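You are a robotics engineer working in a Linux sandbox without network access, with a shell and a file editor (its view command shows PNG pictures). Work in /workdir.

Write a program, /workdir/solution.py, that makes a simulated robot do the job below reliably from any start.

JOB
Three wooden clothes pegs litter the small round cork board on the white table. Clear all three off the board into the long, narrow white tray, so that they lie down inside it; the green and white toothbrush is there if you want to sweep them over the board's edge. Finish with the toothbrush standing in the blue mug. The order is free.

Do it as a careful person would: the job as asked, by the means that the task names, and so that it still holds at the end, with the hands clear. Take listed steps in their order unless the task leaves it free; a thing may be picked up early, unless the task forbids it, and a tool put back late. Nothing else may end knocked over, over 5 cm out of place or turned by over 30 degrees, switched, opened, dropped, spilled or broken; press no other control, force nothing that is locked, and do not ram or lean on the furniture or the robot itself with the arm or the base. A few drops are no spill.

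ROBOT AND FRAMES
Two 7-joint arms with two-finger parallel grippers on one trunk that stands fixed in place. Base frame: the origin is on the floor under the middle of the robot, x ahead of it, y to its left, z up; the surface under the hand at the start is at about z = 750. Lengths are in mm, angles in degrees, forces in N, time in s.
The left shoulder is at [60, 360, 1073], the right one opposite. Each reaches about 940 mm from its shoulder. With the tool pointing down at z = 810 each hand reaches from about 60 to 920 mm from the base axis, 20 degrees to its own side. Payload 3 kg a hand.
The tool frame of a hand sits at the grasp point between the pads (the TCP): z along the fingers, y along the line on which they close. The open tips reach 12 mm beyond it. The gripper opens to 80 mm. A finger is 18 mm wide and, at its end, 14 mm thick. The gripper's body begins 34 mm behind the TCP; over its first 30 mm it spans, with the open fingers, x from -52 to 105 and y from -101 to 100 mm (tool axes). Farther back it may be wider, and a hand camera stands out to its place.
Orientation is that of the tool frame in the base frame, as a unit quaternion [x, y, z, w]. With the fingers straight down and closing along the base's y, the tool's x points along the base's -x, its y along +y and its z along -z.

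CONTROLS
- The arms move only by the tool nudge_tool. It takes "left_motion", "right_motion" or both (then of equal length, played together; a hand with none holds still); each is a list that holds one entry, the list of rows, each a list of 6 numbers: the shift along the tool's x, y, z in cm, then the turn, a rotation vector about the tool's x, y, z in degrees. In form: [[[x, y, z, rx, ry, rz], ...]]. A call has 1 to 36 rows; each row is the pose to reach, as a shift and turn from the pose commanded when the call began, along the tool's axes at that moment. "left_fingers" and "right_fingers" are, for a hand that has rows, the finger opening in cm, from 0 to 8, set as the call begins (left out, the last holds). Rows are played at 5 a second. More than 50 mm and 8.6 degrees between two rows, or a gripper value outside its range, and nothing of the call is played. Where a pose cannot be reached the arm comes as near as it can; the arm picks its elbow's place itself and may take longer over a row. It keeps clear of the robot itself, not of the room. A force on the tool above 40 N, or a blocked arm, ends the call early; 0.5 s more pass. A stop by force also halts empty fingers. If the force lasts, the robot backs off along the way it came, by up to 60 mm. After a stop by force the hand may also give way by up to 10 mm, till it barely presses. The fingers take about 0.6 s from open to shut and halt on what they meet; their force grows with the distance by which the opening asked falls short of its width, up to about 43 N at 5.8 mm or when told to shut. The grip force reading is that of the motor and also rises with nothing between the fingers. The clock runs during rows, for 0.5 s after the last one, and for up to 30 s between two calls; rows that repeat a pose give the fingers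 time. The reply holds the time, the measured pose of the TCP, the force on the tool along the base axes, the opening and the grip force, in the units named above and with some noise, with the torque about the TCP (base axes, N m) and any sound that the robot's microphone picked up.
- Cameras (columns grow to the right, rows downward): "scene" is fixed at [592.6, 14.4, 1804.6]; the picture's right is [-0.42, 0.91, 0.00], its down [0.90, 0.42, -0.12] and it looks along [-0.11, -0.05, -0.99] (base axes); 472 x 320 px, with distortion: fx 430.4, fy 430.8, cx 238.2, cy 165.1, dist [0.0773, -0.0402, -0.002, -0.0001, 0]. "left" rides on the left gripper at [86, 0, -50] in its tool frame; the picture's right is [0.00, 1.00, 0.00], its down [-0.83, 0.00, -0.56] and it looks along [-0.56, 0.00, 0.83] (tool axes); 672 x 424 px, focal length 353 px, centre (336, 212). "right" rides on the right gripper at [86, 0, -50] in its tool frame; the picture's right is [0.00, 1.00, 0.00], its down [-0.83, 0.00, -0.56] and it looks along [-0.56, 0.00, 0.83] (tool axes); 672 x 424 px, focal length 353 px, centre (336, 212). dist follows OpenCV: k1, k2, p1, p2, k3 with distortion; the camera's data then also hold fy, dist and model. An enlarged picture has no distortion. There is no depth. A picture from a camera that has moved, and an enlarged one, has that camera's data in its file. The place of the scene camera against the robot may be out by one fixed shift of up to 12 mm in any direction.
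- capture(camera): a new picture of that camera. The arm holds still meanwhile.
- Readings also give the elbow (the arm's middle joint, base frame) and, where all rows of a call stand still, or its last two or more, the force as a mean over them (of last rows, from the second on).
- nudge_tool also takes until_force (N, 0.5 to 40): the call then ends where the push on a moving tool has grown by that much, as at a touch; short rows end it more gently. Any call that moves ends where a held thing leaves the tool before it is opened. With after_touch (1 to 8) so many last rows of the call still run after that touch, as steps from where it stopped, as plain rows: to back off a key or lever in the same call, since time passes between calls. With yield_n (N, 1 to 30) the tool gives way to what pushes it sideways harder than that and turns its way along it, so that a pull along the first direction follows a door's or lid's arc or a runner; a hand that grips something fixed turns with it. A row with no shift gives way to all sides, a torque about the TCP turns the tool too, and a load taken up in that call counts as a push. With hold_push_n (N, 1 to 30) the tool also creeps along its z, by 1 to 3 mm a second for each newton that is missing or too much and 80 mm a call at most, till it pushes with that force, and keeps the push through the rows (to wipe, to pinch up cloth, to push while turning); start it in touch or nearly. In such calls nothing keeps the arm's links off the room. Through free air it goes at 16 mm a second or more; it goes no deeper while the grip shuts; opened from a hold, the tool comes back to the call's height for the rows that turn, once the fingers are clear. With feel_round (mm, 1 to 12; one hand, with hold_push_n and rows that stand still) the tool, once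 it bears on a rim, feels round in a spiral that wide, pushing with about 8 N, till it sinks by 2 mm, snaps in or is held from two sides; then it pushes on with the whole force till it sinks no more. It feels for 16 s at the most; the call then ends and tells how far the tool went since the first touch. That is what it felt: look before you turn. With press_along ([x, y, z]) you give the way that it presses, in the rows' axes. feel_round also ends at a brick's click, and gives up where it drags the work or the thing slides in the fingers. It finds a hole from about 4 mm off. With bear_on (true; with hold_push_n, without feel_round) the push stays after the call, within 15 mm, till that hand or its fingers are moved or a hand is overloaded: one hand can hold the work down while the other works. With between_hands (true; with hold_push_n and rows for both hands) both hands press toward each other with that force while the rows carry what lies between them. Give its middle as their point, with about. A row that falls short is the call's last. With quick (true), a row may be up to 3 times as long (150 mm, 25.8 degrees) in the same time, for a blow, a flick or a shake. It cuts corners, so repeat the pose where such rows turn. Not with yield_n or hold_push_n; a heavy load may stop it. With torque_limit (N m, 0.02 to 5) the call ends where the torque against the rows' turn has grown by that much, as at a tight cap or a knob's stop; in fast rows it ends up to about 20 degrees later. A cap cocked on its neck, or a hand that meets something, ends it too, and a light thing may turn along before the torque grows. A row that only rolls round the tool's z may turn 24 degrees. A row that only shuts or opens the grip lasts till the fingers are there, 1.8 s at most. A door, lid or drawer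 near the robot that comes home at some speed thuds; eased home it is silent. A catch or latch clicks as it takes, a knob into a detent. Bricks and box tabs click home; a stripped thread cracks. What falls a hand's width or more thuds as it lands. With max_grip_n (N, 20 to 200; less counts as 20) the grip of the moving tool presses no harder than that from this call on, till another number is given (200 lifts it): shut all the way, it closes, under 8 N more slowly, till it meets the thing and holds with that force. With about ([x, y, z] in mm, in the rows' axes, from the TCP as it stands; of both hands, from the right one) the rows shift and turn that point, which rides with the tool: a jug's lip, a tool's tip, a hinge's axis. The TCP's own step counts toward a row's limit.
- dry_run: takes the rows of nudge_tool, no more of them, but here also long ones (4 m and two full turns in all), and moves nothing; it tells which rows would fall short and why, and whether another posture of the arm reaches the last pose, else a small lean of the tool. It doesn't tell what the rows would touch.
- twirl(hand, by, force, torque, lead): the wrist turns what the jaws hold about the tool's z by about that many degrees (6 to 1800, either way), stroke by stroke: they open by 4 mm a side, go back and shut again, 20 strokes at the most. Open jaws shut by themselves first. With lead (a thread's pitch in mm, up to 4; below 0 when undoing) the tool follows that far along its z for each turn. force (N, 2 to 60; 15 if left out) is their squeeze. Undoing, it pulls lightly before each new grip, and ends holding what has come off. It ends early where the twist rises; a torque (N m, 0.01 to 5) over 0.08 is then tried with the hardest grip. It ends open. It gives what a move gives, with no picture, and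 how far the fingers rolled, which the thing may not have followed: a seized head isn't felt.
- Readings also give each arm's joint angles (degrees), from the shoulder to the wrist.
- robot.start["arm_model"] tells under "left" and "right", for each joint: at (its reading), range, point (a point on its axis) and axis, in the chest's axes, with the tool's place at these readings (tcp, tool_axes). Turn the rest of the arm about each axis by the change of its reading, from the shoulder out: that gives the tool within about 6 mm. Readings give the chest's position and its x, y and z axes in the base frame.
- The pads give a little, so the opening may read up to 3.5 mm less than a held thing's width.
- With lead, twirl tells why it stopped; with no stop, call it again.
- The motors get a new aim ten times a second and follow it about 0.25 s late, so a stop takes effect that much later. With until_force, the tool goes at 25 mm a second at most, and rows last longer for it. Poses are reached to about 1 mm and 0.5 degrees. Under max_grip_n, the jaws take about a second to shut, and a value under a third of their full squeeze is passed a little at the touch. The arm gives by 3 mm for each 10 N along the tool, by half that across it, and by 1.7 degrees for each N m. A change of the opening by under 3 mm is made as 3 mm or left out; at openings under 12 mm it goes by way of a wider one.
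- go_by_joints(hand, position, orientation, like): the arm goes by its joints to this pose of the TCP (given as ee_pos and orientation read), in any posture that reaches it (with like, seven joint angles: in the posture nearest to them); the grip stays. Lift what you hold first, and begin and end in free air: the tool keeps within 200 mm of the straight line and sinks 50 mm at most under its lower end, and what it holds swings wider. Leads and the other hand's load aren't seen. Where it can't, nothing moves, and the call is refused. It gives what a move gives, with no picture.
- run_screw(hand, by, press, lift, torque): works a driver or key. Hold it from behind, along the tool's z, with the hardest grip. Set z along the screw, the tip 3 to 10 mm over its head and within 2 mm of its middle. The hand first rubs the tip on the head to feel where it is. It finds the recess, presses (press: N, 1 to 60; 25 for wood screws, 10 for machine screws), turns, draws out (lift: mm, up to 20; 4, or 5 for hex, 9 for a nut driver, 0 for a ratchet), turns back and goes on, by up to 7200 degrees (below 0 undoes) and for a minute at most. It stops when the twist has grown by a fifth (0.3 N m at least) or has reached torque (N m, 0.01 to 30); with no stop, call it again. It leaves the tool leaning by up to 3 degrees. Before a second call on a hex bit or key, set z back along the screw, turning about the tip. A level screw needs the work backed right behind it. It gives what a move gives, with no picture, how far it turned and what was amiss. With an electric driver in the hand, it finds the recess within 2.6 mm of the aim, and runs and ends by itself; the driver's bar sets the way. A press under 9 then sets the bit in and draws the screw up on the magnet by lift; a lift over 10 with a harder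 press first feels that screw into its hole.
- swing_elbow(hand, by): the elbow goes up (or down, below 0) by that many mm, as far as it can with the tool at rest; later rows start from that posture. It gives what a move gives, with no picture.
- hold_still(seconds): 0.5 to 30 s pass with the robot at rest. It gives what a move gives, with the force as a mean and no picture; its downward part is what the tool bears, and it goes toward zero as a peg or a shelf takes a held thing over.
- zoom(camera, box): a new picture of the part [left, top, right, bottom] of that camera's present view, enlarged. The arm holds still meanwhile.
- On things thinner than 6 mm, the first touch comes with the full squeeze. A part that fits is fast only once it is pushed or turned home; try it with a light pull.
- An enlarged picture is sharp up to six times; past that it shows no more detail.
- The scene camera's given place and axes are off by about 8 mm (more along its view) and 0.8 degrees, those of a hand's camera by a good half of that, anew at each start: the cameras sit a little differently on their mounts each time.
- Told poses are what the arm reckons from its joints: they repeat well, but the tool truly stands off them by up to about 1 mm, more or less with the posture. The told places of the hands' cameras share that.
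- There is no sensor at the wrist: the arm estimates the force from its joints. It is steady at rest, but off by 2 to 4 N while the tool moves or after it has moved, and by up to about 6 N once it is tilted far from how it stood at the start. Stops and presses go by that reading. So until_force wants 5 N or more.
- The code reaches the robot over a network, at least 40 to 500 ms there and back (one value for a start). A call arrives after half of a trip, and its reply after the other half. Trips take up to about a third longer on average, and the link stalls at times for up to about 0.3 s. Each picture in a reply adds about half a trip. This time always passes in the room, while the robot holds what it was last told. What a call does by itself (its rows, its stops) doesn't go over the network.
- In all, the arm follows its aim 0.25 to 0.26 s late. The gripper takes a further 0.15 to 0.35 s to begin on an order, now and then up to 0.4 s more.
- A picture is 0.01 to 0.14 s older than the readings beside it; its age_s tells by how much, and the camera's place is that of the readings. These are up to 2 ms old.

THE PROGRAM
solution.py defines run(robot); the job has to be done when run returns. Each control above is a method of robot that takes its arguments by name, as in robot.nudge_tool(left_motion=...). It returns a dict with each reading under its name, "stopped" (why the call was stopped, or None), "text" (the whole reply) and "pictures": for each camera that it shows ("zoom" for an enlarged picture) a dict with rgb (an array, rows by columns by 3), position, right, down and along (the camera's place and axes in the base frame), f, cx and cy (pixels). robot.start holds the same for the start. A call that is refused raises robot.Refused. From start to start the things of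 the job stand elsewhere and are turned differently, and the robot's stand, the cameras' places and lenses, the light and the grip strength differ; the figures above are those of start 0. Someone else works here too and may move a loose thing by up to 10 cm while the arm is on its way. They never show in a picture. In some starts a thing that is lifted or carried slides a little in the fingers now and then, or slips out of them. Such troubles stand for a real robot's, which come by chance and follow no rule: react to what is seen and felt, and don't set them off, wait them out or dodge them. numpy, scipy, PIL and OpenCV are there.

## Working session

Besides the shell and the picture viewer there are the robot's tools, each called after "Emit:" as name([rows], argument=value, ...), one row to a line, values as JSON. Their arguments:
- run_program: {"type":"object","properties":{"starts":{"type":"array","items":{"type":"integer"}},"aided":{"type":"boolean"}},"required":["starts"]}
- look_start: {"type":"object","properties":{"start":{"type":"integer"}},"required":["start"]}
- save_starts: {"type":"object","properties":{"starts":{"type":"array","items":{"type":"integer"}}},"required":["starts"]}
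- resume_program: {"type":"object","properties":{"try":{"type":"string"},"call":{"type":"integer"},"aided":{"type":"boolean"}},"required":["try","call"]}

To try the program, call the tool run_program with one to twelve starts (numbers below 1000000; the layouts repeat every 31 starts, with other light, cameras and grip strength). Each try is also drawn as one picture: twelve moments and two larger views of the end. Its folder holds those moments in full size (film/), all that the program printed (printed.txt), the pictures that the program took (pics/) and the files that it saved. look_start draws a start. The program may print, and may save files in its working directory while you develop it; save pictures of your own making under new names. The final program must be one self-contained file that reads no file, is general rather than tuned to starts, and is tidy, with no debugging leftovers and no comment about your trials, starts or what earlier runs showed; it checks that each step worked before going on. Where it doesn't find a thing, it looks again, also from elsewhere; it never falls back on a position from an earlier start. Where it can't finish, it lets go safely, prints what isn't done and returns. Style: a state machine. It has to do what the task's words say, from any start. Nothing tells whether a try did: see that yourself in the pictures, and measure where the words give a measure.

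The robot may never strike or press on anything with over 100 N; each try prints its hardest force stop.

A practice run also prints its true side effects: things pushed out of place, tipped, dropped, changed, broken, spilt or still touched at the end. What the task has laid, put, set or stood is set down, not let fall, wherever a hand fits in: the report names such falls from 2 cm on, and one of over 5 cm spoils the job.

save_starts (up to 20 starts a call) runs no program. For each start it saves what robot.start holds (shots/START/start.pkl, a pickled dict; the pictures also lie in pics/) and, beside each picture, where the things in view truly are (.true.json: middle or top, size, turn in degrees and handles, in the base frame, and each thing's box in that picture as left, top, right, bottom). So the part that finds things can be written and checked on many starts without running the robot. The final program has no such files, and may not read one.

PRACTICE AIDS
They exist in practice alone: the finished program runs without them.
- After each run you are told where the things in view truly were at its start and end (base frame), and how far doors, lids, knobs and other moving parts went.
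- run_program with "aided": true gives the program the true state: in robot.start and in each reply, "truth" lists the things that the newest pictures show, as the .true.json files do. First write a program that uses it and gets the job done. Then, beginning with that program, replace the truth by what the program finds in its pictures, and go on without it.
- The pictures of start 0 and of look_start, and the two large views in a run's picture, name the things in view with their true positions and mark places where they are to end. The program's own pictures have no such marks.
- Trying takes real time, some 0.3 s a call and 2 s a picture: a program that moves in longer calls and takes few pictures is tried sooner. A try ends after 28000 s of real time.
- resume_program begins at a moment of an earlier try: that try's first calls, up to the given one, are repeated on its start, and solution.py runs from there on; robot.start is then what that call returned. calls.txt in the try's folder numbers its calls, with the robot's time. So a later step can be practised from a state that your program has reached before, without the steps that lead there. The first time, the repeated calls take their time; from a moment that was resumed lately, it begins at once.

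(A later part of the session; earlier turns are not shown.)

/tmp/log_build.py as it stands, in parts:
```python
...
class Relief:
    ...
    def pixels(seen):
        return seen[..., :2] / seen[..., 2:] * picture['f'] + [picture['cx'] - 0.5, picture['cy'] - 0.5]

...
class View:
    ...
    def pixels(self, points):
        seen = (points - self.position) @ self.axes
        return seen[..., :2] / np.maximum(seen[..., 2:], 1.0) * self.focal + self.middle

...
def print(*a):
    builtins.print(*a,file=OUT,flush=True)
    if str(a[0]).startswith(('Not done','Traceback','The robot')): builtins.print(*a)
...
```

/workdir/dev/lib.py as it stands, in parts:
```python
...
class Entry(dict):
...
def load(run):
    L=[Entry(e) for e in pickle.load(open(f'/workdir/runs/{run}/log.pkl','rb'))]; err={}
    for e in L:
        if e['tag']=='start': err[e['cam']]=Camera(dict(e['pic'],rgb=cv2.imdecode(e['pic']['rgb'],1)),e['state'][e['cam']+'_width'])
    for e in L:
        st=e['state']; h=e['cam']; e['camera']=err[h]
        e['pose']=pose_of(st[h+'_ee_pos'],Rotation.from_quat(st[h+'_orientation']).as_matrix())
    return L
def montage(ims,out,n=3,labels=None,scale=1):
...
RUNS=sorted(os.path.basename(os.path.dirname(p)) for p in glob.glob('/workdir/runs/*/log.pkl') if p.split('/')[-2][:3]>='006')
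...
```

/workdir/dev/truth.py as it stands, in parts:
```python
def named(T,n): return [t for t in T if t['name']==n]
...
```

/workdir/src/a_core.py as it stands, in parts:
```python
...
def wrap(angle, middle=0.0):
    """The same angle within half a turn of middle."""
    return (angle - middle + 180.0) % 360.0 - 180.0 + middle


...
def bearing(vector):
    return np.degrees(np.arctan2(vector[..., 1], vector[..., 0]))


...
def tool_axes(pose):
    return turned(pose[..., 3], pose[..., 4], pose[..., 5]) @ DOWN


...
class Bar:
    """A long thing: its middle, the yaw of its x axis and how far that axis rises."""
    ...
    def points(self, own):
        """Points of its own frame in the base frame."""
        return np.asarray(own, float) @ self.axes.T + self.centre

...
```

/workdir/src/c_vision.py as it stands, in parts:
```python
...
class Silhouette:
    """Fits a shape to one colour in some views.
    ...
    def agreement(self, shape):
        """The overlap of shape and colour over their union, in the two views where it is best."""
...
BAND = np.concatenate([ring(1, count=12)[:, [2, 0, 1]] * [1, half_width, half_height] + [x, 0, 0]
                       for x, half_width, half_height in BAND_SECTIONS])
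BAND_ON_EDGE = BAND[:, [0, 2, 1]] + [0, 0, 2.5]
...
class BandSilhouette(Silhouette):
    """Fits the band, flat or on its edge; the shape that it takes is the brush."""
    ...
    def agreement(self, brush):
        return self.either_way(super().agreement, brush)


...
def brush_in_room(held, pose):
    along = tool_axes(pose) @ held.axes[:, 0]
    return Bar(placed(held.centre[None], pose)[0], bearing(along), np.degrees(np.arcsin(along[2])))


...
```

```bash
cd /workdir; cat src/e_job.py; cat dev/lib.py dev/logger.py
```

```text
# ---------------------------------------------------------------- the job

class State(Enum):
    SURVEY = auto()
    CHOOSE_TASK = auto()
    LOOK_AT_PEGS = auto()
    PICK_PEG = auto()
    PLACE_PEG = auto()
    LOOK_AT_BRUSH = auto()
    CHOOSE_GRASP = auto()
    PICK_BRUSH = auto()
    SWING_BRUSH = auto()
    LAY_BRUSH = auto()
    LOOK_AT_MUG = auto()
    CARRY_BRUSH = auto()
    STAND_BRUSH = auto()
    CHECK_MUG = auto()
    FINISH = auto()


# Poses high over the left half of the table from which to survey it; the right arm mirrors them.
SURVEYS = (np.array([[420, 200, 1170, 0, 22, 0], [480, 140, 1170, 0, -8, 0], [480, 420, 1170, 0, -10, 0]], float),
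           np.array([[400, 360, 1150, 0, 34, 0], [600, 300, 1180, 0, 25, 0], [480, 40, 1150, 0, 30, 0]], float))
# Sets of offsets (ahead, to the left) from which to look at a thing.
STEREO = ([(-30, -50), (30, 50)], [(-30, 50), (30, -50)])
PAST_THE_BRUSH = ([(-20, 85)], [(-20, -85)])
# Places in the tray's frame at which to look for a peg that is missing.
AROUND_THE_TRAY = ([-30, 120], [-30, -120], [-190, 0], [160, 0])
MOST_SURVEYS, MOST_PEG_LOOKS, MOST_BRUSH_LOOKS, MOST_AIMS = 3, 18, 14, 5
THINNEST_HOLD, THICKEST_BRUSH = 1.5, 19.0


def lies_in(tray, peg):
    ends = peg.points([[-33, 0, 0], [33, 0, 0]])
    return tray.depth(ends).min() > 3 and ends[:, 2].max() < TRAY_RIM - 2


def gap_between(a, b, own_point):
    """How far apart the same point is on two sightings of one thing."""
    return np.linalg.norm(a.points(own_point) - b.points(own_point))


class Job:
    """The state machine: each state is the method of its name and returns the next state."""

    def __init__(self, robot):
        self.robot = robot
        self.arms = [Arm(robot, side) for side in ('left', 'right')]
        self.room = Room(self.arms)
        self.overview = [View(robot.start['pictures'][arm.side], arm.camera, arm.width) for arm in self.arms]
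        self.arm = self.arms[1]
        self.visits, self.fumbles = Counter(), Counter()
        self.plan = self.planner = self.brush = self.held = None
        self.aims = self.brush_misses = 0
        self.pegs_done = self.brush_done = False

    def run(self):
        state = State.SURVEY
        while state is not None:
            self.visits[state] += 1
            try:
                state = getattr(self, state.name.lower())()
            except self.robot.Refused as refusal:
                print('The robot refused a call:', refusal)
                state = None if state is State.FINISH else State.FINISH

    # ---- moving and looking

    def travel(self, leg, step=40.0):
        """Take the working arm by a clear way to the leg's goal; tells whether it arrived."""
        found = self.room.route(self.arm, leg)
        if found is None:
            return False
        holding = leg.load is not None
        stopped = self.arm.move(*found[0], opening=None if holding else leg.opening, step=step)
        return not stopped and self.arm.near(leg.goal, 8.0)

    def rest(self):
        """Take the working arm out of the way; if it does not get there, first raise its hand and elbow."""
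        arm = self.arm
        for _ in range(3):
            if arm.near(arm.rest) or self.travel(Leg(arm.rest, WIDE_OPEN)):
                break
            arm.feel(arm.pose + UP * 40, step=10.0)
            arm.read(self.robot.swing_elbow(hand=arm.side, by=100))

    def use(self, arm):
        if arm is not self.arm:
            self.rest()
            self.arm = arm

    def nearest_first(self, point):
        return sorted(self.arms, key=lambda arm: np.linalg.norm((point - arm.shoulder)[:2]))

    def look_at(self, target, distance, yaws=(), pitches=(25, 5), spreads=STEREO, load=None):
        """Views of target from above, one from each offset of the first spread that the arm can make."""
        arm = self.arm
        straight_on = bearing(target - arm.shoulder)
        yaws = sorted((wrap(yaw, arm.easy_yaw(target)) for yaw in yaws), key=lambda yaw: abs(yaw - straight_on))
        opening, options = WIDE_OPEN if load is None else arm.width, []
        for farther, yaw, pitch, spread in product((0, 70, 160), [*yaws, straight_on, 0.0], pitches, spreads):
            pose = view_pose(target, distance + farther, yaw, pitch)
            legs = [Leg(pose + np.r_[ahead * heading(yaw) + left * heading(yaw + 90), 0, 0, 0], opening, False, load)
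                    for ahead, left in spread]
            options.append(sorted(legs, key=lambda leg: np.linalg.norm((leg.goal - arm.pose)[:3])))
        for legs in sorted(options, key=lambda legs: not all(self.room.in_sight(target, leg.goal) for leg in legs)):
            if (all(self.room.clearance(arm, leg.goal, leg) > ROOM_TO_TRAVEL for leg in legs)
                    and self.room.feasible(arm, legs)):
                return [arm.look() for leg in legs if self.travel(leg, 40.0 if load is None else 25.0)]
        return []

    def look_by(self, arms, target, distance, yaws=()):
        """A stereo pair of target by the first of these arms that can take one; or no views."""
        for arm in (*arms, arms[0]):
            self.use(arm)
            views = self.look_at(target, distance, yaws)
            if len(views) == 2:
                return views
        return []

    def working_arm_first(self):
        return sorted(self.arms, key=lambda arm: arm is not self.arm)

    def sweep(self, number):
        """Views of the whole table by both arms, from one set of poses and the other in turn."""
        views = []
        for arm in self.arms:
            self.use(arm)
            mirror = [1, np.sign(arm.shoulder[1]), 1, 1, 1, 1]
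            views += [arm.look() for pose in SURVEYS[number % 2] if self.travel(Leg(pose * mirror, WIDE_OPEN))]
        return views

    def notice_mug(self, views):
        """Take note if these views show the mug at another place."""
        known, seen = self.room.mug, find_mug(views, self.room.mug) if views else None
        if seen is not None and (known is None or np.linalg.norm(seen.centre - known.centre) > 12):
            self.room.mug = seen

    def notice_brush(self, views):
        """The brush as these views show it, or None; takes note of whether it stands in the mug."""
        self.notice_mug(views)
        found = find_brush(views, self.room)
        self.brush_done = stands_in_mug(views, self.room, found)
        return found

    def brush_waits(self):
        """Whether the brush is still to be done, and there is hope for it."""
        found = self.brush is not None and self.room.mug is not None
        return found and not self.brush_done and self.visits[State.LOOK_AT_BRUSH] < MOST_BRUSH_LOOKS

    def holds(self):
        return self.arm.gripping and self.arm.width > THINNEST_HOLD

    def let_go(self, opening):
        """Ease off, open the fingers and rise clear."""
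        self.arm.move(self.arm.pose + UP * 0.5)
        self.arm.grip(opening)
        self.arm.feel(self.arm.pose + UP * 45, step=10.0)

    def set_down(self):
        """Lower what the hand holds until it rests on something."""
        self.arm.feel(self.arm.pose - UP * (self.arm.pose[2] - TABLE), step=2.0)

    def reach_brush(self):
        """Look at the brush once more from close by and lower the fingers to it; tells whether they got there."""
        arm, plan = self.arm, self.plan
        seen = refit_brush(arm.look(), self.room, self.brush) if self.travel(Leg(plan.hover, plan.opening)) else None
        if seen is None:
            return False
        grasp = plan.grasp + self.brush.shift_to(seen, plan.grasp)
        arm.move(grasp + UP * 25)
        arm.lower(grasp, 4)
        reached = arm.near(grasp, 5.0)
        arm.move(arm.pose + UP * 1.0)
        return reached

    def brush_lost(self):
        """The brush has left the fingers: it is somewhere below, and may have hit the pegs."""
        brush = brush_in_room(self.held, self.arm.pose)
        self.brush = Bar([*brush.centre[:2], BRUSH_AXIS], brush.yaw)
        self.pegs_done = False
        self.let_go(BRUSH_RELEASE)
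        return State.CHECK_MUG

    # ---- the states: getting to know the table

    def survey(self):
        """Find the things of the job and what stands around them."""
        room = self.room
        self.overview += self.sweep(self.visits[State.SURVEY] - 1)
        views = self.overview
        if not views:
            return State.FINISH
        others = [find(views) for find in (find_sprayer, find_jug, find_dispenser)]
        room.table_front, wall = table_bounds(views)
        room.sprayers = (others[0] or [])[:1]
        room.bystanders = [wall, *(solid for solids in others if solids for solid in solids)]
        room.board, room.mug = find_board(views), find_mug(views, room.mug)
        room.tray = None if room.board is None else find_tray(views, room.board, room.tray, 0.2)
        if not self.brush_done:
            room.brush = self.brush = find_brush(views, room)
        missing = any(thing is None for thing in (room.tray, room.mug, self.brush, *others))
        if missing and self.visits[State.SURVEY] < MOST_SURVEYS:
            return State.SURVEY
        self.overview = []
        return State.CHOOSE_TASK

    def choose_task(self):
        """The pegs come first, as long as there is hope for them."""
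        room = self.room
        room.brush = self.brush
        if not self.pegs_done and room.tray is not None and self.visits[State.LOOK_AT_PEGS] < MOST_PEG_LOOKS:
            return State.LOOK_AT_PEGS
        return State.LOOK_AT_BRUSH if self.brush_waits() else State.FINISH

    # ---- the states: the pegs

    def look_at_pegs(self):
        """See where the pegs are, and plan the next one that does not yet lie in the tray.

        A brush that lies over the tray is taken away first."""
        room = self.room
        across = (room.tray.yaw + 90, room.tray.yaw - 90)
        middle = np.r_[(2 * room.tray.centre + room.board)[:2] / 3, TRAY_RIM]
        views = self.look_by(self.nearest_first(room.board), middle, 230, across)
        board = find_board(views) if views else None
        tray = None if board is None else find_tray(views, board, room.tray, 0.3)
        if tray is None:
            return State.SURVEY
        room.board, room.tray = board, tray
        self.notice_mug(views)
        room.pegs = find_pegs(views, room)
        if self.brush_waits() and tray.depth(brush_balls(self.brush)[:, :3]).max() > 0:
            return State.LOOK_AT_BRUSH
        for place in AROUND_THE_TRAY:
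            if len(room.pegs) < PEG_COUNT and all(lies_in(tray, peg) for peg in room.pegs):
                views = self.look_at(tray.points([*place, TRAY_RIM]), 230, across)
                room.pegs += [peg for peg in find_pegs(views, room) if peg.covered(views, room.pegs) < 0.35]
        astray = sorted((peg for peg in room.pegs if not lies_in(tray, peg)), key=lambda peg: -tray.own(peg.centre)[1])
        self.pegs_done = len(room.pegs) >= PEG_COUNT and not astray
        for piled, arm in product((False, True), self.working_arm_first()) if astray else ():
            self.use(arm)
            self.plan = plan_peg(room, arm, astray, self.fumbles, piled)
            if self.plan is not None:
                return State.PICK_PEG
        return State.CHOOSE_TASK

    def pick_peg(self):
        """Look at the peg once more from close by, take it and check the width held."""
        arm, plan, hold = self.arm, self.plan, self.plan.hold
        seen = refit_peg(arm.look(), plan.peg) if self.travel(Leg(plan.hover, hold.opening)) else None
        if seen is not None:
            shift = plan.peg.shift_to(seen, plan.grasp)
            arm.move(plan.entry + shift + UP * 20)
            arm.feel(plan.entry + shift)
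            if hold.slide and arm.near(plan.entry + shift, 3.0):
                arm.feel(plan.grasp + shift)
            if arm.near(plan.grasp + shift, 3.0):
                arm.grip(0.0)
                if abs(arm.width - hold.width) < 4:
                    self.room.pegs.remove(plan.peg)
                    self.fumbles.clear()
                    return State.PLACE_PEG
            self.let_go(hold.opening)
        self.fumbles[hold.kind] += 1
        return State.CHOOSE_TASK

    def place_peg(self):
        """Carry the peg low over the tray and lay it on the floor, a little aside if something is in the way."""
        arm, plan, hold = self.arm, self.plan, self.plan.hold
        arm.move(np.r_[arm.pose[:2], plan.lifted[2], arm.pose[3:]], step=10.0)
        if self.holds() and self.travel(Leg(plan.over, hold.width, False, np.zeros((0, 4))), step=20.0):
            for aside in (0, -3, 3, -6):
                down = plan.down + np.r_[aside * self.room.tray.axes[:, 1], 0, 0, 0]
                if aside:
                    arm.move(arm.pose + UP * 4, np.r_[down[:2], arm.pose[2] + 4, down[3:]])
                arm.lower(down, 3 if plan.fall < 2 else 0)
                if not self.holds() or arm.pose[2] < down[2] + 7:
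                    break
        elif self.holds():
            self.set_down()
        self.let_go(min(arm.width + RELEASE_GAP, WIDE_OPEN))
        return State.CHOOSE_TASK

    # ---- the states: the toothbrush

    def look_at_brush(self):
        """See from close by where the brush lies; search the whole table if it is not there."""
        room = self.room
        yaws = ((), (70,), (-70,))[self.brush_misses % 3]
        views = self.look_by(self.nearest_first(room.mug.centre), self.brush.points([-15, 0, 0]), 270, yaws)
        found = self.notice_brush(views)
        as_expected = found is not None and gap_between(found, self.brush, [BAND_MIDDLE, 0, 0]) < 50
        if found is None and not self.brush_done:
            self.brush_misses += 1
            found = find_brush(self.sweep(self.brush_misses), room)
        self.brush = found or self.brush
        return State.CHOOSE_GRASP if as_expected and not self.brush_done else State.CHOOSE_TASK

    def choose_grasp(self):
        """Choose the arm that takes the brush to the mug, or else one that first lays or swings it into the open."""
        room = self.room
        room.brush = None
        choices = [(plan_brush, arm) for arm in self.nearest_first(room.mug.centre)]
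        choices += product((plan_shift, plan_swing), self.nearest_first(self.brush.centre))
        for planner, arm in sorted(choices, key=lambda choice: self.fumbles[choice] // 2):
            self.use(arm)
            found = planner(room, arm, self.brush)
            if found is not None:
                self.planner, (self.plan, self.held) = planner, found
                return State.SWING_BRUSH if planner is plan_swing else State.PICK_BRUSH
        return State.CHOOSE_TASK

    def pick_brush(self):
        """Take the brush and check that it comes up."""
        arm, plan = self.arm, self.plan
        if self.reach_brush():
            arm.grip(0.0)
            if self.holds() and arm.width < THICKEST_BRUSH:
                stopped = arm.move(arm.pose + plan.drawn - plan.grasp, arm.pose + plan.lifted - plan.grasp, step=10.0)
                if self.holds() and not stopped:
                    self.aims = 0
                    return State.LOOK_AT_MUG if self.planner is plan_brush else State.LAY_BRUSH
        self.let_go(plan.opening)
        self.fumbles[self.planner, arm] += 1
        return State.CHOOSE_TASK

    def swing_brush(self):
        """Push one end of the brush along the table to where the hand has room."""
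        arm, plan = self.arm, self.plan
        if self.reach_brush():
            clear = arm.pose + UP * 1.5
            arm.feel(clear, clear + plan.drawn - plan.grasp, step=3.0)
            self.brush = brush_in_room(self.held, arm.pose)
        self.let_go(plan.opening)
        self.fumbles[self.planner, arm] += 1
        return State.CHOOSE_TASK

    def lay_brush(self):
        """Lay the brush down in the open, where it is easy to take."""
        arm = self.arm
        if self.planner is plan_shift:
            self.fumbles.clear()
        else:
            self.fumbles[self.planner, arm] += 2
        down = plan_lay(self.room, arm, self.held, [*open_spots(self.room, self.brush), self.brush])
        if down is not None and self.travel(Leg(down + UP * 30, arm.width, False, brush_balls(self.held)), step=25.0):
            arm.lower(down, 4)
        elif self.holds():
            self.set_down()
        if not self.holds():
            return self.brush_lost()
        self.brush = brush_in_room(self.held, arm.pose)
        self.let_go(40.0)
        return State.CHOOSE_TASK

    def look_at_mug(self):
        """Look past the held brush for the mug's present place."""
        room, arm = self.room, self.arm
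        yaws = [plan.down[3] for plan in [plan_stand(room, arm, self.held)] if plan is not None]
        for distance, spreads in ((230, PAST_THE_BRUSH), (330, PAST_THE_BRUSH[::-1])):
            views = self.look_at(room.mug.centre + [0, 0, MUG_RIM], distance, yaws, (0, -15, 20), spreads,
                                 brush_balls(self.held))
            if not self.holds():
                return self.brush_lost()
            mug = find_mug(views, room.mug) if views else None
            if mug is not None:
                room.mug, self.held = mug, refit_held(views[0], arm.pose, self.held) or self.held
                return State.CARRY_BRUSH
        return State.LAY_BRUSH

    def carry_brush(self):
        """Bring the brush upright over the mug, and see that it has not slid in the fingers."""
        arm = self.arm
        self.aims += 1
        self.plan = plan_stand(self.room, arm, self.held) if self.aims <= MOST_AIMS else None
        if self.plan is None:
            return State.LAY_BRUSH
        arrived = self.travel(stand_legs(self.plan, self.held)[0], step=25.0)
        seen = refit_held(arm.look(), arm.pose, self.held)
        if not self.holds():
            return self.brush_lost()
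        if seen is None:
            return State.LAY_BRUSH
        slid, self.held = gap_between(seen, self.held, [-BRUSH_HALF_LENGTH, 0, 0]), seen
        return State.STAND_BRUSH if arrived and slid < 8 else State.CARRY_BRUSH

    def stand_brush(self):
        """Lower the brush into the mug and let go once its handle is on the mug's floor.

        A mug that is not seen around the handle is looked for from above twice more."""
        arm, plan = self.arm, self.plan
        arm.lower(plan.down, 8)
        mug_in_place = self.aims > 2 or shows_mug(arm.look(), self.room.mug)
        if not self.holds():
            return self.brush_lost()
        if not (mug_in_place and arm.near(plan.down, 16.0)):
            arm.feel(plan.above)
            return State.LOOK_AT_MUG
        arm.move(arm.pose + UP * 1.0)
        self.brush = brush_in_room(self.held, arm.pose)
        arm.grip(BRUSH_RELEASE)
        arm.feel(plan.back, step=10.0)
        return State.CHECK_MUG

    def check_mug(self):
        """See whether the mug stands with the brush in it."""
        room = self.room
        room.brush = self.brush
        views = self.look_by(self.working_arm_first(), room.mug.centre + [0, 0, MUG_RIM], 270)
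        self.brush = self.notice_brush(views) or self.brush
        return State.CHOOSE_TASK

    def finish(self):
        """Set down whatever is still held, take the hands clear and tell what is not done."""
        if not self.pegs_done:
            print('Not done: the three pegs were not all seen lying in the tray.')
        if not self.brush_done:
            print('Not done: the toothbrush was not seen standing in the mug.')
        if self.holds():
            self.set_down()
            self.let_go(min(self.arm.width + 2 * RELEASE_GAP, WIDE_OPEN))
        self.rest()
        return None


def run(robot):
    Job(robot).run()
import os; os.environ['OMP_NUM_THREADS']='1'; os.environ['OPENBLAS_NUM_THREADS']='1'
import glob,pickle,sys,time,json
sys.path.insert(0,'/workdir/dev')
for _f in sorted(glob.glob('/workdir/src/*.py')): exec(compile(open(_f).read(),_f,'exec'),globals())
exec(open('/workdir/dev/truth.py').read(),globals())
np.set_printoptions(suppress=True,linewidth=200,precision=1)
class Entry(dict):
    def __missing__(e,k):
        assert k=='view'
        pic=dict(e['pic']); pic['rgb']=cv2.imdecode(pic['rgb'],1)
        v=e['view']=View(pic,e['camera'],e['state'][e['cam']+'_width']); v.rgb=pic['rgb'].astype(np.float32); return v
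def load(run):
    L=[Entry(e) for e in pickle.load(open(f'/workdir/runs/{run}/log.pkl','rb'))]; err={}
    for e in L:
        if e['tag']=='start': err[e['cam']]=Camera(dict(e['pic'],rgb=cv2.imdecode(e['pic']['rgb'],1)),e['state'][e['cam']+'_width'])
    for e in L:
        st=e['state']; h=e['cam']; e['camera']=err[h]
        e['pose']=pose_of(st[h+'_ee_pos'],Rotation.from_quat(st[h+'_orientation']).as_matrix())
    return L
def montage(ims,out,n=3,labels=None,scale=1):
    o=[]; H=max(i.shape[0] for i in ims); W=max(i.shape[1] for i in ims)
    for k,im in enumerate(ims):
        im=np.clip(im,0,255).astype(np.uint8)
        if im.ndim==2: im=np.dstack([im]*3)
        c=np.zeros((H,W,3),np.uint8); c[:im.shape[0],:im.shape[1]]=im
        if scale!=1: c=cv2.resize(c,None,fx=scale,fy=scale,interpolation=cv2.INTER_AREA)
        if labels: cv2.putText(c,str(labels[k]),(4,16),0,0.5,(255,255,0),1)
        o.append(c)
    while len(o)%n: o.append(o[0]*0)
    cv2.imwrite('/workdir/view/'+out,np.vstack([np.hstack(o[i:i+n]) for i in range(0,len(o),n)])[...,::-1])
RUNS=sorted(os.path.basename(os.path.dirname(p)) for p in glob.glob('/workdir/runs/*/log.pkl') if p.split('/')[-2][:3]>='006')
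def rectify(v,img,bar,z,hx,hy,cell=0.33):
    X,Y=np.meshgrid(np.arange(-hx,hx,cell),-np.arange(-hy,hy,cell)); P=Bar([*bar.centre[:2],z],bar.yaw).points(np.stack([X,Y,0*X],-1))
    p=v.pixels(P).astype(np.float32); return cv2.remap(img,p[...,0],p[...,1],cv2.INTER_CUBIC)
def troom(e,L=None):
    r=Room([]); T=list(e['truth'])
    if L:
        for q in L[:[id(x) for x in L].index(id(e))][::-1]:
            T+=[t for t in q['truth'] if not named(T,t['name'])]
    t_fill(r,T); r.T=T; return r
def groups(L):
    """consecutive pictures with the same purpose"""
    G=[[e for e in L if e['tag'] in('start','SURVEY')]]; R=[e for e in L if e['tag'] not in('start','SURVEY')]; i=0
    while i<len(R):
        e=R[i]
        if e['tag'] in('LOOK_AT_PEGS','PICK_BRUSH','LOOK_FOR_BRUSH') and e['state'][e['cam']+'_width']>70 and i+1<len(R) and R[i+1]['tag']==e['tag'] and R[i+1]['n']-e['n']<=3 and R[i+1]['state'][e['cam']+'_width']>70: G.append(R[i:i+2]); i+=2
        else: G.append([e]); i+=1
    return G
def V(g): return [e['view'] for e in g]
def pmap(f,xs):
    import multiprocessing as mp; cv2.setNumThreads(1)
    with mp.Pool(2) as p: return p.map(f,xs,1)

import pickle, sys, time, traceback
LOG=[]; TRUTH={}
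import builtins
OUT=open('trace.txt','w')
def print(*a):
    builtins.print(*a,file=OUT,flush=True)
    if str(a[0]).startswith(('Not done','Traceback','The robot')): builtins.print(*a)
class Logged:
    def __init__(s,r):
        s.r=r; s.start=r.start; s.Refused=r.Refused; s.last=r.start; s.n=0; s.keep(r.start,'start')
    def keep(s,rep,tag):
        T=rep.get('truth') or []
        for n in set(t['name'] for t in T): TRUTH[n]=[t for t in T if t['name']==n]
        for cam,p in rep['pictures'].items():
            if cam=='scene': continue
            q=dict(p); q['rgb']=cv2.imencode('.png',p['rgb'])[1]
            LOG.append(dict(tag=tag,cam=cam,pic=q,n=s.n,state={k:v for k,v in s.last.items() if k not in('pictures','truth','text')},truth=T))
    def __getattr__(s,name):
        def f(**k):
            rep=getattr(s.r,name)(**k); s.n+=1
            if 'left_ee_pos' in rep:
                s.last=rep; h='left' if any(x.startswith('left') for x in k) else 'right'
                st=rep['stopped']
                if st and 'as much as was asked' not in st: print('  !! call',s.n,STATE[0],st[:150],rep[h+'_ee_pos'],rep[h+'_contact_force'],rep[h+'_width'])
                snd=[l for l in rep['text'].split('\n') if 'sound' in l or 'heard' in l or 'thud' in l]
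                if snd: print('  !! call',s.n,snd)
            if rep.get('pictures'): s.keep(rep,STATE[0])
            return rep
        return f
STATE=['']
FIRST={}
def TNOTE(job,st):
    o=''
    if st.name in('LOOK_AT_PEGS','LOOK_AT_BRUSH','CHECK_MUG'):
        for n in('coaster','drip tray','mug','spray bottle'):
            if n in TRUTH:
                c=np.array(TRUTH[n][0]['centre']); d=np.linalg.norm(c-FIRST.get(n,c)); FIRST[n]=c
                if d>3: o+=f' <{n} moved {d:.0f} z{c[2]:.0f}>'
    if st.name in('LOOK_AT_BRUSH','CHECK_MUG') and 'old toothbrush' in TRUTH:
        t=TRUTH['old toothbrush'][0]; o+=f" <true {np.round(job.brush.own(np.array([t['centre'],t['handles'][0]]))+[[0,0,0],[38,0,0]]).astype(int).tolist()}>"
    return o
def NOTE(job,st):
    r=job.room; I=lambda x: np.round(x).astype(int).tolist()
    if st.name=='SURVEY': return f'by {[I(s[:2]) for s in r.bystanders]} front {r.table_front} mug {r.mug and I([*r.mug.centre[:2],r.mug.handle_yaw])} tray {r.tray and I([*r.tray.centre[:2],r.tray.yaw])} brush {job.brush and I([*job.brush.centre,job.brush.yaw,job.brush.rise])}'
    if st.name=='LOOK_AT_PEGS': return f'tray {I([*r.tray.centre[:2],r.tray.yaw])} '+' '.join(f'{p.side}{I([*r.tray.own(p.centre),wrap(p.yaw-r.tray.yaw),p.rise])}' for p in r.pegs)+(f' {job.plan.hold.kind} fall {job.plan.fall:.0f}' if isinstance(job.plan,PegPlan) and not job.pegs_done else '')
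    if st.name in('LOOK_AT_BRUSH','CHECK_MUG','LAY_BRUSH'): return f'brush {I([*job.brush.centre,job.brush.yaw,job.brush.rise])} done {job.brush_done}'
    if st.name=='CHOOSE_GRASP' and job.planner: return f'{job.planner.__name__} {(I(job.plan.grasp),I(job.brush.own(job.plan.grasp[:3])),round(job.plan.opening),I((job.plan.drawn-job.plan.grasp)[:2])) if hasattr(job.plan,"drawn") else ""}'
    if st.name in('LOOK_AT_MUG','CARRY_BRUSH'): return f'mug {I([*r.mug.centre[:2],r.mug.handle_yaw])} held {I([*job.held.centre,job.held.rise])}'
    return ''
def run(robot):
    r=Logged(robot); job=Job(r)
    for st in State:
        def wrapf(st,fn):
            def g():
                STATE[0]=st.name; t=time.process_time(); n=r.n; t0=r.last['time']; out=fn(); a=job.arm
                if st.name!='CHOOSE_TASK': print(f'{n:3d} {t0:5.0f}s {st.name} -> {out and out.name} {a and a.side} {a and np.round(a.pose).astype(int).tolist()} w{a and a.width} cpu {time.process_time()-t:.1f}',NOTE(job,st)+TNOTE(job,st))
                return out
            return g
        setattr(job,st.name.lower(),wrapf(st,getattr(job,st.name.lower())))
    try: job.run()
    except Exception: print(traceback.format_exc())
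    pickle.dump(LOG,open('log.pkl','wb'))
```

```bash
cd /workdir/dev; ls /workdir/runs | tr '\n' ' '; cat > heldset.py <<'E'
from lib import *
D=[]
for run in RUNS:
    try: L=load(run)
    except Exception as ex: print(run,ex); continue
    for i,e in enumerate(L):
        if e['tag'] in('LOOK_AT_MUG','CARRY_BRUSH','STAND_BRUSH') and 1.5<e['state'][e['cam']+'_width']<20:
            t=named(e['truth'],'old toothbrush')
            D.append(dict(run=run,n=e['n'],tag=e['tag'],cam=e['cam'],camera=e['camera'],pic=e['pic'],state=e['state'],pose=e['pose'],t=t[0] if t else None))
pickle.dump(D,open('/tmp/held.pkl','wb'))
print(len(D),sum(d['t'] is not None for d in D))
E
python heldset.py
```

```text
003_start0 004_start18 004_start2 004_start28 005_start10 005_start26 006_start3 006_start30 007_start0 007_start1 007_start13 007_start15 007_start16 007_start17 007_start19 007_start2 007_start28 007_start4 007_start5 007_start6 008_start6 009_start0 010_start1 010_start11 010_start12 010_start14 010_start3 010_start7 010_start8 010_start9 011_start20 011_start21 011_start22 011_start23 011_start24 011_start25 011_start27 011_start29 011_start32 011_start34 011_start43 011_start61 012_start31 012_start33 012_start35 012_start36 012_start38 012_start40 012_start44 012_start61 013_start101 013_start105 013_start110 013_start116 013_start93 013_start95 013_start97 013_start98 014_start45 014_start46 014_start47 014_start48 014_start49 014_start50 014_start51 014_start52 014_start53 014_start54 014_start55 014_start56 015_start21 015_start26 016_start21 017_start21 018_start21 018_start26 019_start57 019_start58 019_start59 019_start60 019_start62 019_start63 019_start64 019_start65 019_start66 019_start67 019_start68 019_start69 020_start21 020_start26 731 625
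```

```bash
cd /workdir/dev; cat truth.py; cat > held1.py <<'E'
from lib import *
D=pickle.load(open('/tmp/held.pkl','rb'))
print(D[0]['t'])
import collections
rows=[]
for d in D:
    t=d['t']
    if t is None: continue
    A=tool_axes(d['pose']); c=(np.array(t['centre'])-d['pose'][:3])@A; h=(np.array(t['handles'][0])-d['pose'][:3])@A; v=c-h
    w=d['state'][d['cam']+'_width']
    rows.append((d['run'],d['n'],d['tag'],w,*c,*h,wrap(bearing(v),180),np.degrees(np.arcsin(v[2]/np.linalg.norm(v)))))
W=np.array([r[3] for r in rows]); print(np.histogram(W,np.arange(3,16,0.5)))
for r in rows[::12]: print(r[:3],np.round(r[3:],1))
E
python held1.py
```

```text
def named(T,n): return [t for t in T if t['name']==n]
def t_mug(T):
    m=named(T,'mug')[0]; c=np.array(m['centre'],float); d=(np.array(m['handles'][0])-c)*[1,1,0]; y=bearing(d)
    return Mug((c-19*heading(y))*[1,1,0],float(y))
def t_brush(T):
    t=named(T,'old toothbrush')[0]; return Bar([*t['centre'][:2],BRUSH_AXIS],t['yaw'])
def t_fill(room,T):
    if named(T,'drip tray'):
        t=named(T,'drip tray')[0]; room.tray=Tray(*t['centre'][:2],t['yaw']); room.tray=Tray(*room.tray.points([0,-.35,0])[:2],t['yaw'])
    if named(T,'coaster'): room.board=np.r_[named(T,'coaster')[0]['centre'][:2],BOARD_TOP]
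    if named(T,'clothes peg'): room.pegs=[Bar(t['centre'],t['yaw']) for t in named(T,'clothes peg')]
    if named(T,'mug'): room.mug=t_mug(T)
    if named(T,'old toothbrush'): room.brush=t_brush(T)
def t_fixed(room,T):
    b=named(T,'spray bottle')[0]['centre']; room.bystanders+=SPR(b[0],b[1],-20)
    room.bystanders+=JUG(b[0]+4,b[1]-140); room.true=[Solid(b[0],b[1],-20,20,0,29,0,900),Solid(b[0]+4,b[1]-140,0,0,0,51,0,900)]
    p=named(T,'blue cold water paddle'); p=p[0]['centre'] if p else [850,348]
    room.bystanders.append(Solid(p[0]+140,p[1]+49,0,146,141,10,0,1145)); room.bystanders.append(Solid(p[0]-15,p[1]+50,0,20,65,18,890,1040))
    room.bystanders.append(Solid(600,p[1]-981-500,0,2000,500,0,0,3000)); room.table_front=p[0]-551
DBG=[]
DBG2=[]

if os.environ.get('OLD'):
    SPR=lambda *f:[Solid(*f,30,4,33,0,1028)]
    JUG=lambda x,y:[Solid(x,y,0,0,0,74.5,0,903)]
else:
    SPR=lambda *f:[Solid(*f, 21, 0, 33, 0, 945), Solid(*f, 40, 0, 24, 935, 1028)]
    JUG=lambda x,y:[Solid(x, y, 0, 0, 0, JUG_RADIUS + 3.5, 0, JUG_RIM), Solid(x, y, 0, 0, 0, JUG_RADIUS + 16, JUG_RIM - 25, JUG_RIM + 9)]
{'name': 'old toothbrush', 'centre': [638.0, -40.0, 986.0], 'size': [190.0, 15.0, 17.0], 'yaw': 28.0, 'tilt': 3, 'foot_top_z': [973.0, 1000.0], 'handles': [[604.0, -58.0, 980.0]]}
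(array([  0,   0,   0,   0,  10,  12,  15,   1,  11, 275, 270,  27,   4,   0,   0,   0,   0,   0,   0,   0,   0,   0,   0,   0,   0]), array([ 3. ,  3.5,  4. ,  4.5,  5. ,  5.5,  6. ,  6.5,  7. ,  7.5,  8. ,  8.5,  9. ,  9.5, 10. , 10.5, 11. , 11.5, 12. , 12.5, 13. , 13.5, 14. , 14.5, 15. , 15.5]))
('006_start3', 82, 'STAND_BRUSH') [  7.7  17.2   0.   18.4  49.5   0.7  40.2 181.2 -33.9]
('006_start30', 90, 'STAND_BRUSH') [  7.9  18.8  -0.5  18.2  50.1  -0.9  39.9 179.2 -34.8]
('007_start16', 109, 'STAND_BRUSH') [  7.8  20.1   1.4  18.7  51.7   0.8  40.  178.8 -34. ]
('007_start28', 106, 'STAND_BRUSH') [  8.   17.5   0.1  18.8  49.6  -0.   39.8 179.9 -33.2]
('010_start1', 127, 'CARRY_BRUSH') [  8.   17.1  -0.1  18.   49.   -0.7  39.  178.9 -33.4]
('010_start1', 167, 'CARRY_BRUSH') [  8.   20.4   0.3  18.9  52.   -0.6  41.1 178.3 -35.1]
('010_start1', 228, 'LOOK_AT_MUG') [  8.6  17.3  -0.2  16.4  48.4  -0.3  38.3 179.7 -35.1]
('010_start1', 308, 'STAND_BRUSH') [  8.3  17.3  -0.   17.3  48.6  -0.3  38.8 179.5 -34.5]
('010_start1', 402, 'CARRY_BRUSH') [  8.6  14.6   0.   17.7  46.4   0.6  38.6 181.  -33.4]
('010_start1', 442, 'CARRY_BRUSH') [  8.3  18.   -0.7  18.2  49.5   0.2  40.4 181.6 -35.2]
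('010_start1', 526, 'LOOK_AT_MUG') [  8.   20.   -0.6  19.1  51.5  -0.1  42.  180.8 -36. ]
('010_start1', 587, 'STAND_BRUSH') [  8.   20.3   0.5  20.9  51.    0.6  43.  180.2 -35.7]
('010_start1', 670, 'CARRY_BRUSH') [  8.3  16.7  -0.6  17.2  48.9  -0.4  39.2 180.4 -34.3]
('010_start1', 710, 'CARRY_BRUSH') [  8.   19.   -0.7  18.7  50.4  -0.1  41.1 181.2 -35.4]
('010_start1', 772, 'LOOK_AT_MUG') [  8.3  18.4  -0.5  19.6  49.2  -0.1  41.6 180.8 -35.5]
('010_start11', 162, 'CARRY_BRUSH') [  8.2  17.8   0.2  18.3  50.2  -0.5  40.2 178.8 -34.2]
('010_start11', 245, 'LOOK_AT_MUG') [  8.2  18.5   1.2  18.4  50.5   1.   39.6 179.7 -33.6]
('010_start12', 134, 'LOOK_AT_MUG') [  7.8  18.3   0.1  17.8  49.3   0.6  39.7 180.9 -35.2]
('010_start12', 195, 'STAND_BRUSH') [  8.1  18.3  -0.1  18.4  50.4  -0.2  40.1 179.9 -34.1]
('010_start12', 278, 'CARRY_BRUSH') [  7.8  17.5   0.8  17.6  49.5  -0.3  39.7 178.  -34.5]
('010_start12', 318, 'CARRY_BRUSH') [  7.8  17.6   0.2  18.   49.5  -0.   40.1 179.6 -34.7]
('010_start12', 380, 'LOOK_AT_MUG') [  7.8  17.3  -0.6  18.   49.   -0.1  39.5 180.9 -34.3]
('010_start12', 461, 'STAND_BRUSH') [  8.1  18.1   0.   18.4  50.1  -0.3  40.3 179.5 -34.5]
('010_start12', 523, 'CARRY_BRUSH') [  7.8  17.9   0.2  18.2  48.9   0.1  39.8 179.8 -34.9]
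('010_start12', 563, 'CARRY_BRUSH') [  7.8  17.5  -0.3  18.3  49.7  -0.4  40.  179.8 -34. ]
('010_start12', 645, 'LOOK_AT_MUG') [  7.8  18.    0.4  18.4  49.6   0.2  40.2 179.5 -34.6]
('010_start12', 706, 'STAND_BRUSH') [  8.1  18.    0.4  18.1  50.1   0.2  40.  179.7 -34.2]
('010_start12', 808, 'LOOK_AT_MUG') [  7.8  17.6  -0.2  18.5  49.    0.5  39.1 181.4 -33.3]
('010_start12', 848, 'LOOK_AT_MUG') [  7.8  18.4  -0.2  18.2  49.2  -0.3  40.1 179.9 -35.4]
('010_start14', 152, 'STAND_BRUSH') [  8.4  16.3  -0.4  17.2  47.7   0.8  38.4 182.1 -34. ]
('010_start3', 123, 'CARRY_BRUSH') [  7.9  19.5  -0.6  19.3  50.3  -0.5  41.  180.2 -35.1]
('010_start3', 163, 'CARRY_BRUSH') [  7.9  18.1  -0.8  19.8  50.3   0.3  41.3 182.  -33.8]
('010_start3', 224, 'LOOK_AT_MUG') [  7.9  20.4  -0.6  18.5  51.4   0.4  39.5 181.8 -34.1]
('010_start3', 304, 'STAND_BRUSH') [  7.6  19.2  -0.4  18.8  51.   -0.2  40.9 180.3 -34.8]
('010_start3', 365, 'CARRY_BRUSH') [  7.9  19.   -0.5  18.3  50.1   0.5  39.8 181.9 -34.7]
('010_start3', 405, 'CARRY_BRUSH') [  7.9  18.8  -0.4  18.6  50.1   0.5  39.8 181.6 -34. ]
('010_start3', 488, 'LOOK_AT_MUG') [  7.9  18.1  -0.9  19.2  49.5   0.2  41.1 181.9 -35. ]
('010_start3', 548, 'STAND_BRUSH') [  7.9  19.   -0.7  18.1  50.5   0.2  39.1 181.6 -33.8]
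('010_start3', 629, 'CARRY_BRUSH') [  7.9  19.7  -1.1  18.8  50.9   0.3  40.  182.5 -34.2]
('010_start3', 669, 'CARRY_BRUSH') [  7.9  18.6  -0.6  19.8  49.7   0.5  41.2 182.  -34.5]
('010_start3', 730, 'LOOK_AT_MUG') [  7.9  19.1  -0.1  17.8  51.1   0.2  39.8 180.6 -34.5]
('010_start8', 139, 'STAND_BRUSH') [  8.1  17.2  -0.4  18.3  48.7  -0.9  39.8 179.2 -34.3]
('010_start9', 173, 'STAND_BRUSH') [  8.3  19.7   0.4  18.5  51.    0.1  39.9 179.4 -34.4]
('010_start9', 234, 'CARRY_BRUSH') [  8.3  18.2  -0.3  17.7  49.3  -0.3  39.2 180.  -34.7]
('010_start9', 319, 'LOOK_AT_MUG') [  7.8  20.9   0.3  19.6  51.9   0.3  41.6 179.9 -35.4]
('012_start31', 427, 'LOOK_AT_MUG') [  7.8  21.6  -0.   20.4  52.6  -0.2  42.5 179.7 -35.4]
('012_start40', 248, 'LOOK_AT_MUG') [  7.2  27.3  -1.   30.5  51.3  -0.1  60.5 182.1 -51.2]
('013_start101', 409, 'CARRY_BRUSH') [  7.   23.4  -0.7  23.8  54.   -0.5  46.  180.5 -36. ]
('013_start95', 360, 'CARRY_BRUSH') [  8.4  20.6  -0.5  14.6  56.   -0.4  30.6 180.1 -24.4]
('020_start21', 191, 'CARRY_BRUSH') [  6.   17.6   4.2  19.6  50.3  -1.6  37.  170.1 -27.6]
('020_start21', 283, 'LOOK_AT_MUG') [  6.   17.4   4.   19.4  51.3  -1.   37.4 171.7 -27.7]
('020_start26', 255, 'CARRY_BRUSH') [  5.3  36.1  -4.8   5.2  74.4   0.6   3.2 188.    2.9]
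('020_start26', 456, 'STAND_BRUSH') [  8.6  12.6  -1.   23.5  48.3   0.3  35.  182.1 -17.8]
```

```bash
cd /workdir/dev; cat > held2.py <<'E'
from lib import *
D=[Entry(d) for d in pickle.load(open('/tmp/held.pkl','rb')) if d['t'] is not None]
def truth(d):
    t=d['t']; A=tool_axes(d['pose']); c=(np.array(t['centre'])-d['pose'][:3])@A; h=(np.array(t['handles'][0])-d['pose'][:3])@A; v=c-h
    return c,h,wrap(bearing(v),180),np.degrees(np.arcsin(v[2]/np.linalg.norm(v)))
if __name__=='__main__':
  for d in D:
    c,h,yaw,rise=truth(d); w=d['state'][d['cam']+'_width']
    if w<7.5 or abs(rise+34.5)>3 or abs(yaw-180)>4: print(d['run'],d['n'],d['tag'],w,c.round(),h.round(),round(yaw),round(rise))
E
python held2.py
```

```text
007_start17 94 STAND_BRUSH 8.3 [25. -0. 15.] [59.  1. 31.] 182 -25
007_start17 96 STAND_BRUSH 8.3 [24. -0. 15.] [59.  0. 30.] 181 -24
007_start17 99 STAND_BRUSH 8.3 [24.  0. 14.] [59. -0. 29.] 179 -23
007_start2 84 STAND_BRUSH 8.4 [20. -1. 14.] [55. -1. 30.] 180 -24
007_start2 86 STAND_BRUSH 8.4 [19.  0. 14.] [55. -0. 31.] 179 -25
007_start2 89 STAND_BRUSH 8.4 [19.  0. 14.] [54. -0. 29.] 179 -24
010_start9 355 STAND_BRUSH 7.6 [22.  0. 23.] [52.  0. 47.] 180 -38
012_start38 256 LOOK_AT_MUG 8.6 [14.  0. 20.] [41.  0. 47.] 179 -46
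012_start38 259 CARRY_BRUSH 8.6 [15.  1. 20.] [41.  1. 47.] 180 -46
012_start38 263 STAND_BRUSH 8.6 [14.  0. 20.] [41.  0. 46.] 181 -44
012_start40 237 LOOK_AT_MUG 7.2 [28. -1. 28.] [53. -1. 57.] 179 -50
012_start40 240 CARRY_BRUSH 7.2 [28. -1. 30.] [51. -0. 61.] 182 -54
012_start40 244 STAND_BRUSH 7.2 [28. -1. 30.] [52. -0. 61.] 182 -53
012_start40 248 LOOK_AT_MUG 7.2 [27. -1. 30.] [51. -0. 60.] 182 -51
012_start40 251 CARRY_BRUSH 7.2 [27. -1. 32.] [49. -1. 63.] 182 -55
012_start40 254 CARRY_BRUSH 7.2 [27. -1. 32.] [48. -1. 64.] 180 -56
012_start44 256 LOOK_AT_MUG 9.0 [18. -0. 16.] [54.  0. 28.] 181 -18
012_start44 259 CARRY_BRUSH 9.0 [18. -0. 16.] [55. -0. 28.] 180 -18
012_start44 263 STAND_BRUSH 9.0 [18. -1. 16.] [54. -0. 29.] 180 -19
013_start101 351 LOOK_AT_MUG 5.0 [19.  4. 23.] [53. -2. 39.] 171 -25
013_start101 354 CARRY_BRUSH 5.0 [19.  4. 23.] [53. -2. 39.] 170 -24
013_start101 406 LOOK_AT_MUG 7.0 [23. -1. 24.] [54. -1. 46.] 179 -36
013_start101 409 CARRY_BRUSH 7.0 [23. -1. 24.] [54. -0. 46.] 180 -36
013_start101 413 STAND_BRUSH 7.0 [23. -1. 24.] [54. -1. 47.] 180 -36
013_start105 243 LOOK_AT_MUG 8.0 [11. -0. 28.] [47.  0. 41.] 181 -20
013_start105 246 CARRY_BRUSH 8.0 [12. -1. 28.] [47. -1. 41.] 180 -20
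013_start105 250 STAND_BRUSH 8.0 [12.  0. 27.] [48. -1. 40.] 179 -20
013_start116 347 LOOK_AT_MUG 8.0 [19. -1. 25.] [44.  0. 54.] 182 -48
013_start116 350 CARRY_BRUSH 8.0 [19. -1. 25.] [44. -1. 53.] 180 -48
013_start116 354 STAND_BRUSH 8.0 [19. -1. 25.] [44. -1. 53.] 180 -48
013_start95 357 LOOK_AT_MUG 8.4 [20. -0. 15.] [56. -0. 30.] 180 -23
013_start95 360 CARRY_BRUSH 8.4 [21. -0. 15.] [56. -0. 31.] 180 -24
013_start95 364 STAND_BRUSH 8.4 [20.  0. 14.] [56. -1. 30.] 179 -23
013_start97 268 LOOK_AT_MUG 7.0 [18. -3. 24.] [46. -1. 49.] 185 -41
013_start97 271 CARRY_BRUSH 7.2 [18. -3. 24.] [47.  0. 49.] 186 -41
013_start97 275 STAND_BRUSH 6.5 [17. -4. 24.] [47. -0. 48.] 187 -39
020_start21 188 LOOK_AT_MUG 6.2 [17.  4. 19.] [51. -1. 37.] 172 -27
020_start21 191 CARRY_BRUSH 6.0 [18.  4. 20.] [50. -2. 37.] 170 -28
020_start21 195 STAND_BRUSH 5.5 [19.  5. 11.] [55. -0. -0.] 172 17
020_start21 199 LOOK_AT_MUG 5.2 [20.  5. 11.] [55. -1. -0.] 171 17
020_start21 202 CARRY_BRUSH 5.5 [20.  5. 12.] [56. -1.  0.] 171 17
020_start21 205 STAND_BRUSH 5.2 [18.  4.  8.] [ 48.   0. -15.] 172 37
020_start21 209 LOOK_AT_MUG 5.2 [18.  5.  8.] [ 48.  -0. -15.] 171 37
020_start21 261 LOOK_AT_MUG 6.2 [18.  4. 20.] [50. -1. 37.] 172 -27
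020_start21 264 CARRY_BRUSH 6.0 [17.  4. 19.] [51. -1. 37.] 171 -27
020_start21 268 STAND_BRUSH 6.0 [17.  4. 19.] [51. -1. 37.] 171 -27
020_start21 272 LOOK_AT_MUG 6.0 [17.  5. 20.] [51. -1. 37.] 170 -26
020_start21 275 CARRY_BRUSH 6.0 [18.  4. 19.] [51. -1. 37.] 171 -28
020_start21 279 STAND_BRUSH 6.0 [17.  5. 20.] [51. -1. 37.] 171 -27
020_start21 283 LOOK_AT_MUG 6.0 [17.  4. 19.] [51. -1. 37.] 172 -28
020_start21 286 CARRY_BRUSH 6.0 [18.  4. 20.] [51. -2. 37.] 171 -28
020_start26 197 LOOK_AT_MUG 6.3 [18. -4. 20.] [52.  0. 37.] 188 -27
020_start26 200 CARRY_BRUSH 6.3 [17. -4. 19.] [52.  1. 36.] 189 -26
020_start26 203 CARRY_BRUSH 6.3 [18. -4. 19.] [52.  1. 36.] 188 -27
020_start26 207 STAND_BRUSH 5.9 [20. -4. 11.] [57.  2.  3.] 189 12
020_start26 211 LOOK_AT_MUG 5.9 [20. -5. 12.] [57.  2.  4.] 190 12
020_start26 214 CARRY_BRUSH 5.9 [20. -4. 12.] [57.  1.  3.] 188 12
020_start26 242 LOOK_AT_MUG 5.5 [33. -5. 19.] [68.  1. 35.] 189 -25
020_start26 245 CARRY_BRUSH 5.5 [33. -4. 19.] [67.  1. 36.] 189 -26
020_start26 248 STAND_BRUSH 5.3 [37. -5.  6.] [74.  1.  4.] 188 3
020_start26 252 LOOK_AT_MUG 5.3 [38. -4.  6.] [74.  1.  4.] 188 3
020_start26 255 CARRY_BRUSH 5.3 [36. -5.  5.] [74.  1.  3.] 188 3
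020_start26 258 STAND_BRUSH 5.5 [33. -4. -6.] [ 66.   2. -25.] 190 29
020_start26 262 LOOK_AT_MUG 5.3 [34. -5. -7.] [ 66.   1. -26.] 190 30
020_start26 265 CARRY_BRUSH 5.3 [33. -4. -7.] [ 66.   2. -25.] 190 29
020_start26 290 LOOK_AT_MUG 6.3 [18. -4. 20.] [52.  2. 37.] 190 -26
020_start26 293 CARRY_BRUSH 6.3 [18. -4. 20.] [51.  1. 37.] 190 -26
020_start26 297 STAND_BRUSH 5.9 [20. -4. 12.] [57.  2.  4.] 189 12
020_start26 301 LOOK_AT_MUG 5.9 [20. -3. 12.] [57.  2.  4.] 188 12
020_start26 304 CARRY_BRUSH 5.9 [20. -4. 12.] [57.  2.  4.] 189 11
020_start26 307 STAND_BRUSH 5.5 [19. -4.  8.] [ 49.   1. -16.] 191 38
020_start26 449 LOOK_AT_MUG 8.6 [13. -1. 23.] [49. -0. 36.] 181 -20
020_start26 452 CARRY_BRUSH 8.6 [13. -1. 24.] [49. -0. 37.] 181 -20
020_start26 456 STAND_BRUSH 8.6 [13. -1. 23.] [48.  0. 35.] 182 -18
```

```bash
cd /workdir/dev; cat > held3.py <<'E'
from held2 import *
def true_held(d):
    c,h,yaw,rise=truth(d); w=d['state'][d['cam']+'_width']
    edge=abs(yaw-180)>6
    up = w>8.3 and rise>-27 or (d['run'],)==('013_start105',)
    r=rise if edge else rise-6.3 if up else rise+6.3
    b=Bar([h[0],0,h[2]],180,r); return Bar(b.points([38,0,0]),180,r),edge
if __name__=='__main__':
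    ims=[];lab=[]
    for run,n in(('020_start21',188),('020_start21',191),('020_start26',200),('020_start26',245),('020_start26',214),('010_start1',127)):
        d=[d for d in D if d['run']==run and d['n']==n][0]; v=d['view']; H,edge=true_held(d); B=brush_in_room(H,d['pose'])
        im=v.rgb.astype(np.uint8).copy()
        S=BandSilhouette([v])
        for sh,col in((BAND,(255,0,0)),(BAND[:,[0,2,1]],(255,255,0))):
            cv2.polylines(im,[cv2.convexHull(np.rint(v.pixels(B.points(sh))).astype(np.int32))],True,col,1)
            print(run,n,round(Silhouette.agreement(S,[(B.points(sh),1)]),2),end=' ')
        print(round(Silhouette.agreement(S,[(B.points(BAND_ON_EDGE),1)]),2))
        ims.append(im[:330,170:500]); lab.append(f'{run[-2:]} {n}')
    montage(ims,'m.png',3,lab,1.3)
E
python held3.py
```

```text
020_start21 188 0.7 020_start21 188 0.78 0.76
020_start21 191 0.7 020_start21 191 0.77 0.76
020_start26 200 0.7 020_start26 200 0.84 0.84
020_start26 245 0.71 020_start26 245 0.87 0.88
020_start26 214 0.68 020_start26 214 0.84 0.82
010_start1 127 0.88 010_start1 127 0.68 0.69
```

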